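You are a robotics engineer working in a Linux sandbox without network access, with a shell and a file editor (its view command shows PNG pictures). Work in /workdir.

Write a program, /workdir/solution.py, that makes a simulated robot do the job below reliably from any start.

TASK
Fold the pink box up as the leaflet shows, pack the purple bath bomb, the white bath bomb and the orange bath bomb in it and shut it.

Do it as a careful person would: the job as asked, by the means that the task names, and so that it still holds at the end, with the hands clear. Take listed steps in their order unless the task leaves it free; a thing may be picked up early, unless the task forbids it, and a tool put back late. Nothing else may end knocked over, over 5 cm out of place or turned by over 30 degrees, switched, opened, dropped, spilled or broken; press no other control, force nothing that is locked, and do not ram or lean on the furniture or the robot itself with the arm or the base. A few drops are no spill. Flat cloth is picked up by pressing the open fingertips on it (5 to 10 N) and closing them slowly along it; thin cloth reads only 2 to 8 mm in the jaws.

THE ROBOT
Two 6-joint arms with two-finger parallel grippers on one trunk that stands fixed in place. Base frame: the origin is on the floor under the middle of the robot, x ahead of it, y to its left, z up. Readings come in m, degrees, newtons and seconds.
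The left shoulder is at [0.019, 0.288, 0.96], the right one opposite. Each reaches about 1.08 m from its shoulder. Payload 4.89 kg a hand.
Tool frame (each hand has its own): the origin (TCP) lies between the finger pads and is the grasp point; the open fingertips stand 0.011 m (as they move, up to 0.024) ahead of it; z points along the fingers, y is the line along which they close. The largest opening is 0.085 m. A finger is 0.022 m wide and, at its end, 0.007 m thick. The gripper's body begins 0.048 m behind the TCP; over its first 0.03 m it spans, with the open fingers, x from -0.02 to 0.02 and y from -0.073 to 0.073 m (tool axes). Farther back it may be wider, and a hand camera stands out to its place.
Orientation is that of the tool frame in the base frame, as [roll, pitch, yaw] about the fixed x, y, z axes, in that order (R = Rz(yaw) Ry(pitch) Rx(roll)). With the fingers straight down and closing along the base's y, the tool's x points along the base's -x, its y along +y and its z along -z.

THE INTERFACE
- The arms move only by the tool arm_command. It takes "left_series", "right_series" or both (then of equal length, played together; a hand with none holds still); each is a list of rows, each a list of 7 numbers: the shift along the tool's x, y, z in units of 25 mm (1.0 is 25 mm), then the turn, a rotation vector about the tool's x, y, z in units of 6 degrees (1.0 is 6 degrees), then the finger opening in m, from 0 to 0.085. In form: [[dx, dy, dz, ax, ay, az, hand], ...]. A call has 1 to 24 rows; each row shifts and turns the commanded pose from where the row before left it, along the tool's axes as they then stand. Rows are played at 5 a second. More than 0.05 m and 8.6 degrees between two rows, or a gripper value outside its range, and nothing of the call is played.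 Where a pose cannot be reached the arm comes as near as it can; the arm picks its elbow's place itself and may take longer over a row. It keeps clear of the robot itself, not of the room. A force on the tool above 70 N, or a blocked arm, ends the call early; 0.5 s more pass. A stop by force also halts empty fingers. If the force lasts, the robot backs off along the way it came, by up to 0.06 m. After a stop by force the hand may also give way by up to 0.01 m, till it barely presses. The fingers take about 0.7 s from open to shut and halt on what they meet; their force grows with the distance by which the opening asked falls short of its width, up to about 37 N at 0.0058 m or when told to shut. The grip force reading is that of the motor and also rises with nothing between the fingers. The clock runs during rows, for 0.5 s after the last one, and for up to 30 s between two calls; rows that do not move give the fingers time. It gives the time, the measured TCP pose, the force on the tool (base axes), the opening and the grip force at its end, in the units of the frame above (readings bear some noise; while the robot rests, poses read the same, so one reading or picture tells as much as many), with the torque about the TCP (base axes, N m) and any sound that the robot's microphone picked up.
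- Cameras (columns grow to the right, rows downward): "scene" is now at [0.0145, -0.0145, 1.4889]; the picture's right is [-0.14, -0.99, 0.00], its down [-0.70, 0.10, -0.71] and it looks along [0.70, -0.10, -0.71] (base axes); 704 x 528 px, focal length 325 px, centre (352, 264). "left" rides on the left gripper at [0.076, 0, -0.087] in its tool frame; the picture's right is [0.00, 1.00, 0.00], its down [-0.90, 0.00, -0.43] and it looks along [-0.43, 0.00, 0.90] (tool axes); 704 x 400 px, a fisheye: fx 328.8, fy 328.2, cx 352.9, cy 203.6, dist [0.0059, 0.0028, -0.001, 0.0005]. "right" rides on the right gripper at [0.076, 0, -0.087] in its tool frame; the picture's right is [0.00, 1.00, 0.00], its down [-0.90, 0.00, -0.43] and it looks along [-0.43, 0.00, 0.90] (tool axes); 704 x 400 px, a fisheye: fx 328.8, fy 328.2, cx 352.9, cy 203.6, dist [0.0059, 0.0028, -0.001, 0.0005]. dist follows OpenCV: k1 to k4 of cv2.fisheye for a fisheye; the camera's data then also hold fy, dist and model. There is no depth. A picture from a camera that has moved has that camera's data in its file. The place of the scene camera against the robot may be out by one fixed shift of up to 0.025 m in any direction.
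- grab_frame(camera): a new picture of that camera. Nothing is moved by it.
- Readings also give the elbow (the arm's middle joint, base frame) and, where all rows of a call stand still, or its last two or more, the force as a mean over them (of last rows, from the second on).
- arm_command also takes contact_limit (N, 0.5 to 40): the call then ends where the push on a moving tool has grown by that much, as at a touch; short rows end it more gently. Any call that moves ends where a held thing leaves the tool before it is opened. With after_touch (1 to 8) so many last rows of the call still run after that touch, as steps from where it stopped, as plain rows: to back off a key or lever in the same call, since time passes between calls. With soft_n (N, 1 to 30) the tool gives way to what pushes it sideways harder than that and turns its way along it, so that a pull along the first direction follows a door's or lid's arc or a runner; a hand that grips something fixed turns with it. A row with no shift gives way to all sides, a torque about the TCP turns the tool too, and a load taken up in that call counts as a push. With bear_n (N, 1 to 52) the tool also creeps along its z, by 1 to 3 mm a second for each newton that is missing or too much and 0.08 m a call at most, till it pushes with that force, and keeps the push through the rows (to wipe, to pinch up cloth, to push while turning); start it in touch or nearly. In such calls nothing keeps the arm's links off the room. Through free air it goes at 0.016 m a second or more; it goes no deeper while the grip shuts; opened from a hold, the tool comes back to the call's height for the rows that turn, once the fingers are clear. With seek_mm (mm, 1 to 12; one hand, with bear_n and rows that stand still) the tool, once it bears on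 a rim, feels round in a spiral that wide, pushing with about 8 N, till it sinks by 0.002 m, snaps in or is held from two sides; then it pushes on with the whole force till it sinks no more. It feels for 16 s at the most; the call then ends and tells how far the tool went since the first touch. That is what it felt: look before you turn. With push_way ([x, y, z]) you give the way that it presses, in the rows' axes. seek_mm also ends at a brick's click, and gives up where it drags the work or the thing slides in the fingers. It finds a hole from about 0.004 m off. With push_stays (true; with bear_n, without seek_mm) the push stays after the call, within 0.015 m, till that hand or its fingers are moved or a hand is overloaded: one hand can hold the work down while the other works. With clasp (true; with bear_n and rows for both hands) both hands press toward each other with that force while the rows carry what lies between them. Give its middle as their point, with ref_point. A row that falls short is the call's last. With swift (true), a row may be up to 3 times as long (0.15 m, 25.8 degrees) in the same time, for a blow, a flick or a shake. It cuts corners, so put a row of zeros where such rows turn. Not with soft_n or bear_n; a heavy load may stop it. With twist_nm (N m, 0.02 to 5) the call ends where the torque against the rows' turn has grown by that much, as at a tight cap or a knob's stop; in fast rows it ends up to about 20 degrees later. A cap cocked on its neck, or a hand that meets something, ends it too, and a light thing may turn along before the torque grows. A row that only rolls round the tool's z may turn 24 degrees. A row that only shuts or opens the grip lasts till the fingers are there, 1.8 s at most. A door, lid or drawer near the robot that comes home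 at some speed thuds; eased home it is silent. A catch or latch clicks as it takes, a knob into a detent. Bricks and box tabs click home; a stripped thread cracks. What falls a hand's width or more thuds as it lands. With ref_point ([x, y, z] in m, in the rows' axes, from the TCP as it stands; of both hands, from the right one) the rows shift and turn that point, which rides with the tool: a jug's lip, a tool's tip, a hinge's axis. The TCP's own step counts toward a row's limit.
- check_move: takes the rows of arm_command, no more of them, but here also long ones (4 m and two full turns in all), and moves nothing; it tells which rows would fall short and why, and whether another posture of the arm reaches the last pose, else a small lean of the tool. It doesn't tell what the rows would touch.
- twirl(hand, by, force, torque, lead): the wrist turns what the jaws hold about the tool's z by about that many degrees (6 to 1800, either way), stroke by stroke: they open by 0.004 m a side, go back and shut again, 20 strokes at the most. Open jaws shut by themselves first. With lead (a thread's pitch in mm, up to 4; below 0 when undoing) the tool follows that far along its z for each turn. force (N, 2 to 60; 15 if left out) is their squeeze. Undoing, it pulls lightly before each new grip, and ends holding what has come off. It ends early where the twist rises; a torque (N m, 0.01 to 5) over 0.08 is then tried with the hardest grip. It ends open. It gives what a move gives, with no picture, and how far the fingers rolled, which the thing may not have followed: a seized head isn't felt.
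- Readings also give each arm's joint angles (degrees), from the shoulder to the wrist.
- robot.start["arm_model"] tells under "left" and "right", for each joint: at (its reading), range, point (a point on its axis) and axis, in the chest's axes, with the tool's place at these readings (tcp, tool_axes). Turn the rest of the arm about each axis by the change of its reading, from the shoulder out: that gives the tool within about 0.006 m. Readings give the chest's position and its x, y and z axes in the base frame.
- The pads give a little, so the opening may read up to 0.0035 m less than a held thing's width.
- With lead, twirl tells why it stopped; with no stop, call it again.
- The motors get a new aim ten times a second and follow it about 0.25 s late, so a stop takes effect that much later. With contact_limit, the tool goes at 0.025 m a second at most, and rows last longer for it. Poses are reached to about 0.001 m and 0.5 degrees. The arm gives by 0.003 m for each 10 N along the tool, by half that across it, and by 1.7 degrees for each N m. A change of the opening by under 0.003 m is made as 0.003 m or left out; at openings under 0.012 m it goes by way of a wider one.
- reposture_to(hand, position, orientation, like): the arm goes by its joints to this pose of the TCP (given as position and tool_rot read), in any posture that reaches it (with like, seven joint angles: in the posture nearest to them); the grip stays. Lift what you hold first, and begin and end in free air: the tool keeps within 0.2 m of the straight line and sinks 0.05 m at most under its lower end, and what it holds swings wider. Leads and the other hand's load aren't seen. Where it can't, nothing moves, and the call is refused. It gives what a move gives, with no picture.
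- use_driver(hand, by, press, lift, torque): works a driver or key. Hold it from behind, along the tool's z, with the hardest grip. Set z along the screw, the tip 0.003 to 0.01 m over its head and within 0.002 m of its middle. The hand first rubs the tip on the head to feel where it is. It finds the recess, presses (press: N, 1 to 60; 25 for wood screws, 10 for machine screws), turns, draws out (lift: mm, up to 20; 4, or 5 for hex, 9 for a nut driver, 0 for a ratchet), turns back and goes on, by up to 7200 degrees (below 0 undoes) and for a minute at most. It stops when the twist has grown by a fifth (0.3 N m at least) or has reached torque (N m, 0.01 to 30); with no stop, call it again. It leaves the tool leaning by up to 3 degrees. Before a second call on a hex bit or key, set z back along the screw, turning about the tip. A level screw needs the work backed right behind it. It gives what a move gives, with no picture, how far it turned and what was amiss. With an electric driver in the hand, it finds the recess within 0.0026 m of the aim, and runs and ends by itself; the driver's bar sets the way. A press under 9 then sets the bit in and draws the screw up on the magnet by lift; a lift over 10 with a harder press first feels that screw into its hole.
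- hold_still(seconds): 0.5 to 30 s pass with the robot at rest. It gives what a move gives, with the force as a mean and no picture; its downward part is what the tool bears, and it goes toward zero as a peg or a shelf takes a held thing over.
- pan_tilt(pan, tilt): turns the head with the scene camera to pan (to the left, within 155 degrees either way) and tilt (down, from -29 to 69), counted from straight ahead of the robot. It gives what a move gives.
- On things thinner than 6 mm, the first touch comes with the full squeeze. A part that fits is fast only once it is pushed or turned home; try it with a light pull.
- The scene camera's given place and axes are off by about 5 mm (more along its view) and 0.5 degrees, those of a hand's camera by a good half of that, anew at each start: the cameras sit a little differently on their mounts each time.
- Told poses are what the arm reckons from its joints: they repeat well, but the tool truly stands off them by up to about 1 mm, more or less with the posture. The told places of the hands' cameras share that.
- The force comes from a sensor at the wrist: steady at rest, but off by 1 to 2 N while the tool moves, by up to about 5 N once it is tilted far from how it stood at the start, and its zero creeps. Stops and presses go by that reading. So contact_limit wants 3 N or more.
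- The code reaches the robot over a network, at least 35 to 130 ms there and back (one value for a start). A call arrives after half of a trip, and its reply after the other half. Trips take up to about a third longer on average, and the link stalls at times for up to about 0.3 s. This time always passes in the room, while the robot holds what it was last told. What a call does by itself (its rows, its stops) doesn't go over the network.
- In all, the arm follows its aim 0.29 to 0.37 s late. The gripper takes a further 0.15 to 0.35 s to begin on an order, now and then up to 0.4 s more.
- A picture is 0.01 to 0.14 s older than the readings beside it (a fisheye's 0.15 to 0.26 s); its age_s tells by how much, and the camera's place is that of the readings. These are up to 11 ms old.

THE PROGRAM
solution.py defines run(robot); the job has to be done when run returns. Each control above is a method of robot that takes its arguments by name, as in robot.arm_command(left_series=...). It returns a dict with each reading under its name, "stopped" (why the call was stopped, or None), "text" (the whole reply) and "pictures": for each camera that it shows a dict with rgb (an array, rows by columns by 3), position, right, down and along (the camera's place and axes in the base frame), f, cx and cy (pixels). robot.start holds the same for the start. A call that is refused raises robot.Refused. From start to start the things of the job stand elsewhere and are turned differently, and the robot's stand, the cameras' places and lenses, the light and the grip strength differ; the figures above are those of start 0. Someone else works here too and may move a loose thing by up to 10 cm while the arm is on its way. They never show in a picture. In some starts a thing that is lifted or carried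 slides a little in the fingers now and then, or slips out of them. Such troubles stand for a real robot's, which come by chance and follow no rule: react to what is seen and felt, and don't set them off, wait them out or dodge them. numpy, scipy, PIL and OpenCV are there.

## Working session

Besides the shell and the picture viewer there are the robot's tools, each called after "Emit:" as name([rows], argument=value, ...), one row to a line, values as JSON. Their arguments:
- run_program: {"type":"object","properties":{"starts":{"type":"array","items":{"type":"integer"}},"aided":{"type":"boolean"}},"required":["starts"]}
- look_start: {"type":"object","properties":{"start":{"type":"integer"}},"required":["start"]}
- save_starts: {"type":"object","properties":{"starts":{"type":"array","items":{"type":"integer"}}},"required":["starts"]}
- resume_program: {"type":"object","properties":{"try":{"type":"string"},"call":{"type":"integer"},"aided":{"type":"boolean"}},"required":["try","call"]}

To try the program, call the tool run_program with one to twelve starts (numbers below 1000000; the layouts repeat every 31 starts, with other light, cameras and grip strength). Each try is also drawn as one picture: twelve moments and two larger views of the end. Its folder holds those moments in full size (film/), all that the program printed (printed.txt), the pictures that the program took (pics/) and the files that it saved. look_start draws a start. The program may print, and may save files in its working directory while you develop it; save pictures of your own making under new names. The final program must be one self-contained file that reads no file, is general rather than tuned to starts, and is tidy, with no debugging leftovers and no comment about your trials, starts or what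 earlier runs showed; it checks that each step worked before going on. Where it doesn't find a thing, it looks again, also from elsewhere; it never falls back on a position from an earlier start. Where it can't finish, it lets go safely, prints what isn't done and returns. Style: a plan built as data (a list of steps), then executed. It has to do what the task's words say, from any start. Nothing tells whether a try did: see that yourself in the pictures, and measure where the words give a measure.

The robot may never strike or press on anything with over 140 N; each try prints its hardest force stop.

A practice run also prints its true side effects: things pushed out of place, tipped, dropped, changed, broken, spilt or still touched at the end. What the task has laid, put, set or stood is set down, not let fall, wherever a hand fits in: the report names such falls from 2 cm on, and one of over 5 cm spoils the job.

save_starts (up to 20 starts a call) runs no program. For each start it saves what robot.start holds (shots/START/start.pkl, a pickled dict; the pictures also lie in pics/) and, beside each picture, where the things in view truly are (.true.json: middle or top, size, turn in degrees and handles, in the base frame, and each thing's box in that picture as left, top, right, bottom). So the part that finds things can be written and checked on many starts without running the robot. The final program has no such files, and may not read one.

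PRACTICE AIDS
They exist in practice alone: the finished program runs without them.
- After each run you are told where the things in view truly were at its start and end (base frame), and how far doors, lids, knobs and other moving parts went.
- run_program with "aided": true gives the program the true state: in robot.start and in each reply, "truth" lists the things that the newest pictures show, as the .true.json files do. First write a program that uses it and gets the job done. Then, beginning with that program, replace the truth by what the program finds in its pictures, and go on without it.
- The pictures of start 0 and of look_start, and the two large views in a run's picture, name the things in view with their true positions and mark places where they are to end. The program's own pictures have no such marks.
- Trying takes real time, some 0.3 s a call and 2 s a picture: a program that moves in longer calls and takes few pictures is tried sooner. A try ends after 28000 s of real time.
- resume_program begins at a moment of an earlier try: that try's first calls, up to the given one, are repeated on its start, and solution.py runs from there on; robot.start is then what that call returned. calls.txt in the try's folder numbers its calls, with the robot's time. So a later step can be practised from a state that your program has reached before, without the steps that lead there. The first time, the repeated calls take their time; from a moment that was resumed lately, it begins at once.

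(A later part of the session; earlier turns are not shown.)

View /workdir/v/o.png

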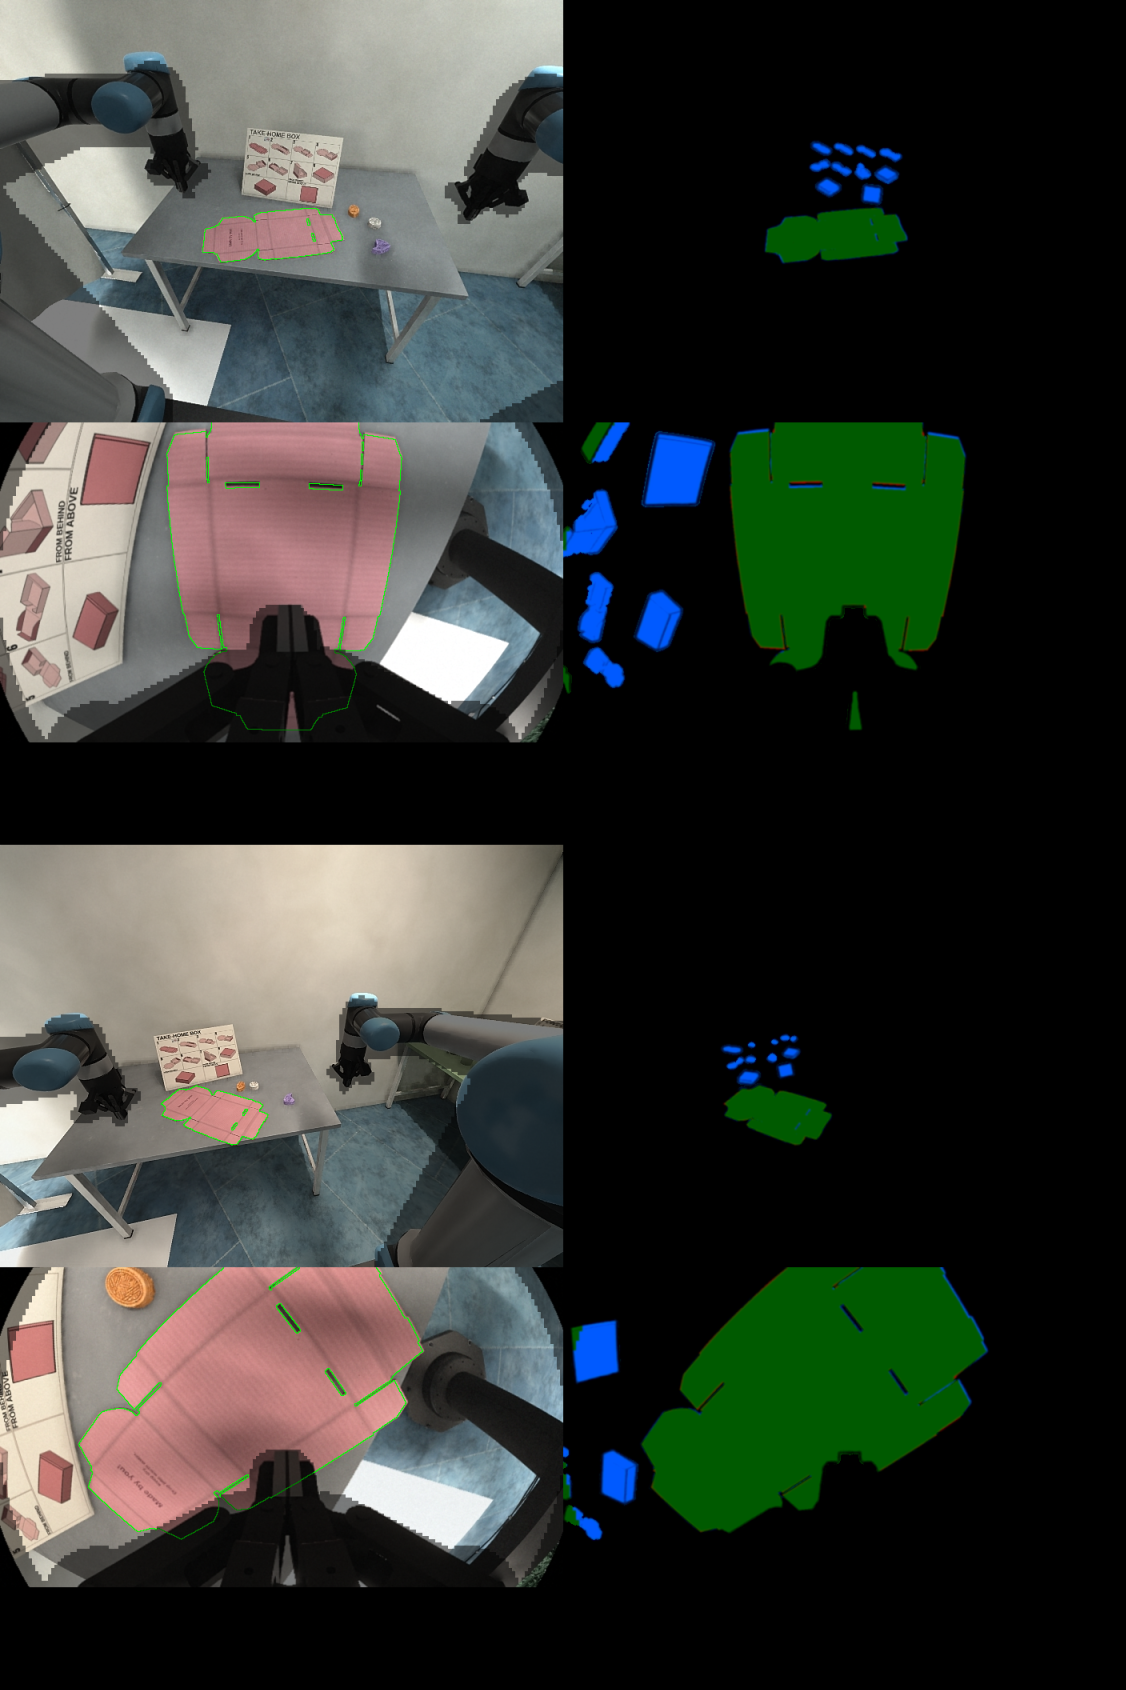

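```bash
cd /workdir; ls; wc -l src/*; cat src/c_picture.py
```

```text
build
dev
lg
lg2
mk
pics
runs
shots
sm
solution.py
src
start0
v
  220 src/a_core.py
   54 src/b_box.py
  420 src/c_picture.py
  190 src/d_strokes.py
  204 src/e_places.py
  588 src/f_job.py
   49 src/g_plan.py
  138 src/z_dev.py
 1863 total

# ------------------------------------------------------------------------------------ pictures

def arm_spheres(model, reading, hand):
    """Rows of (x, y, z, radius) that together cover an arm and its fingers."""
    turn, shift, joints = np.eye(3), np.array(reading["chest position"], float), []
    for at, now, axis, point in zip(model["at"], reading[hand + "_joint angles"], model["axis"], model["point"]):
        joints.append(shift + turn @ point)
        step = rot(axis, now - at)
        shift, turn = shift + turn @ (point - step @ point), turn @ step
    along = unit(shift + turn @ model["tcp"] - joints[6])
    links = [(joints[1], joints[3] + joints[1] - joints[0], 0.075), (joints[3], joints[4], 0.06),
             (joints[4], joints[5], 0.062), (joints[5], joints[6] - along * 0.1, 0.055),
             (joints[6] - along * 0.11, joints[6] + along * 0.02, 0.052)]
    tool = Rotation.from_euler("xyz", reading[hand + "_tool_rot"], degrees=True).as_matrix()
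    gap = np.clip(reading[hand + "_finger_gap"], 0, OPEN)
    parts = [((0.04, 0, -0.1), (0.085, 0, -0.095), 0.025), ((0, -0.055, -0.06), (0, 0.055, -0.06), 0.022)]
    for side in (-1, 1):
        pad = np.array([0, side * (gap / 2 + 0.003), finger_reach(gap) - 0.002])
        knuckle = pad + (0, side * 0.012, -0.047)
        parts += [(pad, pad - Z * 0.04, 0.013), (knuckle, (0, side * 0.05, -0.06), 0.02)]
    links += [(*(reading[hand + "_position"] + np.array([a, b]) @ tool.T), radius) for a, b, radius in parts]
    return np.array([(*(a + share * (b - a)), radius) for a, b, radius in links for share in np.linspace(0, 1, 12)])


def disk(size):
    return cv2.getStructuringElement(cv2.MORPH_ELLIPSE, (size, size))


def opened(mask, size):
    return cv2.morphologyEx(mask.astype(np.uint8), cv2.MORPH_OPEN, disk(size)) > 0


def grown(mask, size):
    return cv2.dilate(mask.astype(np.uint8), disk(size)) > 0


def largest(mask):
    labels, count = ndimage.label(mask)
    return labels == 1 + np.argmax(np.bincount(labels.ravel())[1:]) if count else mask


def shrunk(image, level):
    return cv2.resize(image.astype(np.float32), None, fx=1 / level, fy=1 / level, interpolation=cv2.INTER_AREA)


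class Picture:
    """One frame of a camera. `offset` is how it differs from its told data: a shift, a turn and a zoom."""

    def __init__(self, camera, data, offset, spheres):
        self.camera, self.data, self.offset = camera, data, offset
        self.size = data["rgb"].shape[1::-1]
        self.middle = np.array([data["cx"], data["cy"]]) - 0.5
        self.focal = np.array([data["f"], data.get("fy", data["f"])])
        self.tilts = np.linspace(0, np.radians(110 if "dist" in data else 75), 800)
        self.radii = np.tan(self.tilts)
        if "dist" in data:
            self.radii = self.tilts * np.polyval([*data["dist"][::-1], 1], self.tilts ** 2)
        self.open_view = self.clear_of(spheres)
        self.read_colours()

    def pose(self, offset=None):
        offset = self.offset if offset is None else offset
        axes = np.column_stack([self.data[key] for key in ("right", "down", "along")])
        return self.data["position"] + axes @ offset[:3], axes @ rot(offset[3:6], 1)

    def project(self, points, offset=None):
        offset = self.offset if offset is None else offset
        place, axes = self.pose(offset)
        seen = (points - place) @ axes
        aside = np.hypot(seen[..., 0], seen[..., 1]) + 1e-9
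        radius = np.interp(np.arctan2(aside, seen[..., 2]), self.tilts, self.radii)
        return self.middle + self.focal * (1 + offset[6]) * seen[..., :2] * (radius / aside)[..., None]

    def rays(self, pixels):
        flat = (pixels - self.middle) / self.focal / (1 + self.offset[6])
        radius = np.linalg.norm(flat, axis=-1, keepdims=True) + 1e-9
        tilt = np.interp(radius, self.radii, self.tilts)
        return np.concatenate([flat / radius * np.sin(tilt), np.cos(tilt)], -1) @ self.pose()[1].T

    def on_level(self, pixels, height):
        """Where the rays of these pixels meet the level plane at this height."""
        place, rays = self.pose()[0], self.rays(pixels)
        return place + rays * ((height - place[2]) / np.minimum(rays[..., 2:], -0.05))

    def sample(self, image, points):
        """The image's values where a grid of points shows in it; 0 outside it."""
        pixels = self.project(points).astype(np.float32)
        return cv2.remap(image.astype(np.float32), pixels[..., 0], pixels[..., 1], cv2.INTER_LINEAR)

    def clear_of(self, spheres):
        """The pixels that none of these spheres hides."""
        width, height = self.size
        rays = self.rays(np.mgrid[:height:4, :width:4][::-1].transpose(1, 2, 0) + 1.5)
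        to_sphere = spheres[:, :3] - self.pose()[0]
        graze = np.sqrt(np.maximum((to_sphere ** 2).sum(1) - spheres[:, 3] ** 2, 0))
        hidden = (rays @ to_sphere.T > np.where(graze > 0.04, graze, np.inf)).any(-1)
        hidden |= rays @ self.pose()[1][:, 2] < cosd(61)   # the rim of a fisheye's picture
        return cv2.resize(hidden.astype(np.uint8), self.size, interpolation=cv2.INTER_NEAREST) == 0

    def without(self, spheres):
        """The same picture, less what these spheres hide."""
        rest = copy(self)
        if len(spheres):
            rest.open_view = self.open_view & self.clear_of(np.array(spheres))
        return rest

    def read_colours(self):
        """Balances the picture on the grey of the table and tells how pink each pixel is, from 0 to 1."""
        rgb = cv2.GaussianBlur(self.data["rgb"].astype(np.float32), (0, 0), 0.6) + 3
        red, blue = (np.log(rgb[..., k] / rgb[..., 1]) for k in (0, 2))
        lit = (rgb.max(-1) > 45) & (rgb.max(-1) < 245) & self.open_view
        bins = np.arange(-0.8, 0.81, 0.02)
        counts = ndimage.gaussian_filter(np.histogram2d(red[lit], blue[lit], [bins, bins])[0], 1.5)
        hues = bins[:-1] + 0.01
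        likely = np.exp(-(hues[:, None] ** 2 + hues ** 2) / 0.06)
        with_card = np.roll(counts, (-19, -2), (0, 1)) + 0.01 * counts.max()
        grey_red, grey_blue = hues[list(np.unravel_index(np.argmax(counts * with_card * likely), counts.shape))]
        table = lit & (np.hypot(red - grey_red, blue - grey_blue) < 0.07)
        card = largest(opened(lit & (np.hypot(red - grey_red - 0.38, blue - grey_blue) < 0.12), 5))
        beside = table & grown(card, 41)
        table = beside if beside.sum() > 1000 else table
        self.rgb = rgb / (np.median(rgb[table], 0) if table.any() else 120)
        self.red, self.blue = (np.log(self.rgb[..., k] / self.rgb[..., 1]) for k in (0, 2))
        self.light = self.rgb.mean(-1)
        excess = self.rgb[..., 0] - self.rgb[..., 1:].max(-1)
        card = opened((self.red > 0.2) & (np.abs(self.blue) < 0.45 * self.red) & (excess > 0.07), 3)
        full = cv2.dilate(cv2.GaussianBlur(excess, (0, 0), 0.8) * card, disk(7))
        self.pink = np.clip((excess / np.maximum(full, 0.05) - 0.15) / 0.7, 0, 1) * (full > 0)
        black = opened((self.light < 0.36) & (excess < 0.07) & (self.blue < 0.3), 5)
        self.black = grown(black, 7)   # deep shadows, and what the spheres miss of the grippers

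    def weights(self, level):
        """How far each pixel tells about the box, `level` times smaller."""
        return shrunk(self.open_view & ~self.black, level)


# ----------------------------------------------------------------------------- seeing the box

def rim(panel):
    """A panel's outline in short pieces, and which of these are cut across the flutes and so look grey."""
    corners = panel.outline.copy()
    corners[[0, -1]] -= panel.out[:2] * 0.001 * bool(panel.parent)
    pieces = [np.linspace(a, b, 1 + int(np.linalg.norm(b - a) / 0.012), endpoint=False)
              for a, b in zip(corners, np.roll(corners, -1, 0))]
    points = np.vstack(pieces)
    middles = (points + np.roll(points, -1, 0)) / 2
    cut = np.abs(middles - points) @ (-1, 1) > 0
    for other in PANELS.values():
        if other.parent and (other is panel or PANELS[other.parent] is panel):
            ends = other.outline[[0, -1]]
            cut &= ~((middles > ends.min(0) - 0.0012) & (middles < ends.max(0) + 0.0012)).all(1)
    return np.column_stack([points, 0 * points[:, 0]]), cut


RIMS = {name: rim(panel) for name, panel in PANELS.items()}
SLOTS = np.array([[(sx * x, y, CARD) for x, y in ((0.027, -0.0775), (0.063, -0.0775), (0.063, -0.082), (0.027, -0.082))]
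                  for sx in (-1, 1)])


def cut_edges(poses, eye):
    """The pieces of cut edge that can be seen from `eye`, as quadrangles."""
    quads, owners = [], []
    for name, (axes, origin) in poses.items():
        points, cut = RIMS[name]
        start, end = points[cut], np.roll(points, -1, 0)[cut]
        outward = np.cross(end - start, Z) * np.sign(np.cross(points, np.roll(points, -1, 0))[:, 2].sum())
        facing = (outward * ((eye - origin) @ axes - start)).sum(1) > 0
        quad = np.stack([start, end, end + Z * CARD, start + Z * CARD], 1)[facing] @ axes.T + origin
        quads.append(quad[quad[:, :, 2].mean(1) > 0.006])
        owners += [name] * len(quads[-1])
    quads, owners = np.concatenate(quads), np.array(owners, str)
    shown = np.ones(len(quads), bool)
    for name, (axes, origin) in poses.items():
        start, end = (quads.mean(1) - origin) @ axes - Z * CARD / 2, (eye - origin) @ axes - Z * CARD / 2
        share = start[:, 2:] / (start[:, 2:] - end[2])
        through = (start + share * (end - start))[:, :2]
        outline = PANELS[name].outline
        inside = ((through > outline.min(0)) & (through < outline.max(0))).all(1)
        shown &= ~(inside & (share[:, 0] > 0) & (share[:, 0] < 1) & (owners != name))
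    return quads[shown]


def frame_of(state):
    return Frame(*(state[key] for key in PLACE))


PLACE = ("x", "y", "z", "yaw")


def mount(camera):
    """The keys of a camera's offset in a state."""
    return [(camera, index) for index in range(7)]


def draw_box(picture, state, level):
    """The pinkness that the picture should show in this state, `level` times smaller."""
    box, poses = frame_of(state), panel_poses(state)
    offset = np.array([state[key] for key in mount(picture.camera)])
    eye = box.local(picture.pose(offset)[0])
    size = np.array(picture.size) // level
    canvas = np.zeros(2 * size[::-1], np.uint8)

    def paint(polygons, value):
        pixels = (picture.project(box.point(polygons), offset) + 0.5) * 2 / level - 0.5
        cv2.fillPoly(canvas, np.round(pixels * 16).astype(np.int32), value, shift=4)

    for name, (axes, origin) in poses.items():
        face = Z * CARD * (((eye - origin) @ axes)[2] > CARD / 2)
        paint(((RIMS[name][0] + face) @ axes.T + origin)[None], 255)
    if level <= 2:
        edges = cut_edges(poses, eye)
        if state["front wall"] < 10 and state["near side"] < 10:
            edges = np.concatenate([edges, SLOTS])
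        if len(edges):
            paint(edges, 0)
    return cv2.resize(canvas, tuple(size), interpolation=cv2.INTER_AREA).astype(np.float32) / 255


def mismatch(picture, state, level):
    """What is drawn less what is seen, where the view is open."""
    difference = draw_box(picture, state, level) - shrunk(picture.pink, level)
    return cv2.GaussianBlur(difference * picture.weights(level), (0, 0), 1.0)


def misfit(picture, state):
    """The share of the drawn box that the picture plainly contradicts; 1 if little of it is in view."""
    drawn = (draw_box(picture, state, 2) > 0.5) & (picture.weights(2) > 0.5)
    wrong = opened(np.abs(mismatch(picture, state, 2)) > 0.55, 3) & grown(drawn, 15)
    return wrong.sum() / drawn.sum() if drawn.sum() > 300 else 1.0


def probe(key, picture, state):
    """The change of this key of the state that moves the drawing by about a pixel."""
    angle = 1 / picture.focal[0]
    length = angle * np.linalg.norm(picture.pose()[0] - frame_of(state).origin)
    if key in PANELS or key == "yaw":
        return np.degrees(length / (0.05 if key in PANELS else 0.2))
    return length if key in PLACE or key[1] < 3 else np.degrees(angle) if key[1] < 6 else 2 * angle


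def fit(pictures, state, spreads, levels, prior=None):
    """The state that best explains the pictures. `spreads` names what may change, and about how far."""
    state, keys, spread = dict(state), list(spreads), np.array(list(spreads.values()))
    prior = np.array([(prior or state)[key] for key in keys])
    for level in levels:
        normal = np.diag(spread ** -2.0)
        pull = normal @ (prior - [state[key] for key in keys])
        for picture in pictures:
            error = mismatch(picture, state, level)
            slopes = np.zeros((len(keys) + 1, *error.shape), np.float32)
            for index, key in enumerate(keys):
                if isinstance(key, str) or key[0] == picture.camera:
                    step = 0.7 * level * probe(key, picture, state)
                    ahead, behind = (mismatch(picture, {**state, key: state[key] + s}, level) for s in (step, -step))
                    slopes[index] = (ahead - behind) / (2 * step)
            drawn = cv2.GaussianBlur(draw_box(picture, state, level), (0, 0), 1.0)
            slopes[-1] = np.hypot(*np.gradient(drawn)) * picture.weights(level)
            trust = 0.5 / (1 + cv2.blur(error ** 2, (5, 5)) / (0.03 * level)) ** 2
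            used = np.abs(slopes).max(0) > 0
            rows = slopes[:, used].astype(float)
            both, push = rows * trust[used] @ rows.T, -rows * trust[used] @ error[used]
            thickness = both[:-1, -1] / (both[-1, -1] + 1.0)   # edges may look a little fat or thin
            normal += both[:-1, :-1] - np.outer(thickness, both[-1, :-1])
            pull += push[:-1] - thickness * push[-1]
        for key, change in zip(keys, np.linalg.solve(normal, pull)):
            state[key] += change
    return state


def best_shape(picture, state, shapes):
    """The state with the one of these sets of panel angles that explains the picture best."""
    return min(({**state, **shape} for shape in shapes), key=lambda guess: (mismatch(picture, guess, 2) ** 2).sum())


def swing(name, most):
    """The shapes in which one panel stands anywhere up to this angle."""
    return [{name: float(angle)} for angle in range(0, most, 3)]


def find_blank(picture, state):
    """The state of a flat blank that the picture shows whole, from the size and the axis of its pink patch."""
    patch = largest(~opened(~opened(picture.pink > 0.5, 3), 3))
    if patch.sum() < 1000:
        return None
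    outline = max(cv2.findContours(patch.astype(np.uint8), cv2.RETR_EXTERNAL, cv2.CHAIN_APPROX_NONE)[0], key=len)
    eye = picture.pose()[0]
    seen = cv2.moments((picture.on_level(outline[:, 0].astype(float), eye[2] - 1) - eye)[:, :2].astype(np.float32))
    drop = np.sqrt(sum(cv2.contourArea(panel.outline.astype(np.float32)) for panel in PANELS.values()) / seen["m00"])
    middle = eye + drop * np.array([seen["m10"] / seen["m00"], seen["m01"] / seen["m00"], -1])
    axis = np.degrees(np.arctan2(2 * seen["mu11"], seen["mu20"] - seen["mu02"])) / 2
    found = []
    for toward_lid in (axis, axis + 180):
        guess = dict(zip(PLACE, (*middle - 0.066 * heading(toward_lid), wrap(toward_lid - 90))))
        found.append(fit([picture], {**state, **guess}, dict(x=0.1, y=0.1, z=0.1, yaw=20), (4, 4, 2, 2, 2, 1, 1)))
    best = min(found, key=lambda guess: misfit(picture, guess))
    return best if misfit(picture, best) < 0.04 else None


# ---------------------------------------------------------------------- seeing the bath bombs

BOMB_HEIGHT, WHITE_RADIUS = 0.0215, 0.0245
Bomb = namedtuple("Bomb", "middle outline whole")


def level_grid(middle, span, cell):
    steps = np.arange(-span, span, cell)
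    return middle + steps[:, None, None] * X + steps[None, :, None] * Y


def coloured(picture, colour):
    if colour == "purple":
        return (picture.blue > 0.17) & (picture.red > 0.04) & (picture.blue > picture.red) & (picture.light > 0.13)
    return (picture.blue < -0.25) & (picture.red > 0.2) & (picture.light > 0.13)


def whiteness(picture, grid, cell, known):
    """For each point of the grid, how much it looks like the middle of a pale, patterned disk that stands there."""
    def smooth(image, width):
        return cv2.GaussianBlur(image, (0, 0), width / cell)

    top = grid + Z * BOMB_HEIGHT
    upper, lower = (np.log(picture.sample(picture.rgb.min(-1), level) + 0.1) for level in (top, grid))
    pale = np.where(known, smooth((2 * upper + np.minimum(upper, lower)) / 3, 0.0015), np.nan)
    rises = []
    for angle in range(0, 360, 15):
        inner, outer = (np.roll(pale, -np.round(heading(angle)[:2] * radius / cell).astype(int), (0, 1))
                        for radius in (WHITE_RADIUS - 0.004, WHITE_RADIUS + 0.005))
        rises.append(np.nan_to_num(np.clip(inner - outer, -0.1, 0.25)))
    face = (int(0.03 / cell),) * 2
    grain = np.abs(smooth(upper, 0.0008) - smooth(upper, 0.0025)) > (0.006 if picture.camera == "scene" else 0.013)
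    tint = np.hypot(*(cv2.blur(picture.sample(hue, top), face) for hue in (picture.red - 0.04, picture.blue + 0.05)))
    return np.sort(rises, 0)[2:18].mean(0) * (tint < 0.14) * (cv2.blur(grain.astype(np.float32), face) > 0.45)


def see_bomb(picture, colour, near, span, allowed=None):
    """The bath bomb that stands within `span` of the point `near`, on that point's level; None if none shows."""
    cell = 0.001 if span < 0.2 else 0.002
    grid = level_grid(near, span, cell)
    top = grid + Z * BOMB_HEIGHT
    known = picture.sample(picture.open_view, top) > 0.99
    allowed = known if allowed is None else known & allowed(grid)
    if colour == "white":
        score = whiteness(picture, grid, cell, known) * allowed
        score *= score > np.where(np.linalg.norm(grid - near, axis=-1) < 0.015, 0.06, 0.135)
        if not score.any():
            return None
        peak = largest(score > 0.95 * score.max())
        patch = np.linalg.norm(grid - grid[peak].mean(0), axis=-1) < WHITE_RADIUS
    else:
        shows = coloured(picture, colour)
        patch = ndimage.binary_fill_holes(np.minimum(picture.sample(shows, top), picture.sample(shows, grid)) > 0.5)
        patch = largest(opened(patch & allowed, 3))
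        if patch.sum() * cell ** 2 < 0.0005:
            return None
    outline = max(cv2.findContours(patch.astype(np.uint8), cv2.RETR_EXTERNAL, cv2.CHAIN_APPROX_NONE)[0], key=len)
    whole = known[grown(patch, 5)].all() and not (patch[[0, -1]].any() or patch[:, [0, -1]].any())
    return Bomb(grid[patch].mean(0), grid[outline[:, 0, 1], outline[:, 0, 0]], whole)


# --------------------------------------------------------------------------- seeing the table

class Table:
    """The table's top round the blank: its front edge, its two ends and the large things that stand on it."""

    CELL = 0.004

    def __init__(self, picture, box):
        things = largest(picture.pink > 0.3) | coloured(picture, "purple") | coloured(picture, "orange")
        shown = picture.open_view & ~grown(opened(things, 3), 7)

        def slopes(frame, inward, along):
            """The slopes of the colours across and along a grid in this frame, and where they are known."""
            grid = frame.point(np.arange(*inward, self.CELL)[:, None, None] * X
                               + np.arange(*along, self.CELL)[None, :, None] * Y)
            known = ~grown(picture.sample(shown, grid) < 0.99, 5)
            return *np.gradient(np.log(picture.sample(picture.rgb, grid) + 0.05), axis=(0, 1)), known, grid

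        def front(angle):
            """How much of a straight edge there is at each step from the blank toward the robot."""
            across, _, known, _ = slopes(Frame(*box.origin, angle + 180), (0.02, 0.38), (-0.42, 0.42))
            steps = np.minimum(np.linalg.norm(across, axis=-1), 0.06) * known
            return steps.sum(1) / np.maximum(known.sum(1), 70)

        angle = max(np.arange(-80, 81, 2.0), key=lambda angle: front(angle).max())
        angle = max(angle + np.arange(-2, 2.1, 0.25), key=lambda angle: (np.diff(front(angle)) ** 2).sum())
        depth = 0.02 + np.argmax(front(angle) > 0.55 * front(angle).max()) * self.CELL
        self.frame = Frame(*box.origin - depth * heading(angle), angle)
        self.ends = []
        for sign in (-1, 1):
            across, along, known, _ = (part[:, ::sign] for part in
                                       slopes(self.frame, (-0.024, 0.26), sorted((0.25 * sign, 0.95 * sign))))
            steps = np.linalg.norm(cv2.blur(along, (1, 5)), axis=-1)
            line = (np.minimum(steps - cv2.erode(steps, np.ones((1, 7))), 0.04) / 0.04 * known)[10:].mean(0)
            edge = np.minimum(np.linalg.norm(cv2.blur(across, (3, 1))[:8], axis=-1) / 0.07, 1).mean(0) * known[:8].all(0)
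            stops = np.convolve(edge, np.repeat([-1, 0, 1], [20, 3, 20]) / 20, "same")
            score = (line + stops)[20:-20]
            self.ends.append(sign * (0.25 + self.CELL * (20 + np.argmax(score > 0.7 * score.max()))))
        across, along, known, grid = slopes(self.frame, (0.0, 0.7), (-0.9, 0.9))
        busy = (np.hypot(across, along).max(-1) > 0.07) & known & (self.inside(grid) > 0.02)
        labels, _ = ndimage.label(opened(~opened(~busy, 7), 3))
        large = (labels > 0) & (np.bincount(labels.ravel())[labels] * self.CELL ** 2 > 0.008)
        large[-1] = True
        self.room_map = ndimage.distance_transform_edt(~large) * self.CELL

    def inside(self, points):
        """How far these points lie inside the edges."""
        local = self.frame.local(points)
        return np.minimum(local[..., 0], np.minimum(local[..., 1] - self.ends[0], self.ends[1] - local[..., 1]))

    def room(self, points):
        """How far these points lie from the large things."""
        cells = np.round((self.frame.local(points)[..., :2] + (0, 0.9)) / self.CELL).astype(int)
        cells = np.clip(cells, 0, np.array(self.room_map.shape) - 1)
        return self.room_map[cells[..., 0], cells[..., 1]]

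    def holds(self, points):
        """Whether a loose thing could stand at these points."""
        return (self.inside(points) > 0) & (self.room(points) > 0.01)
```

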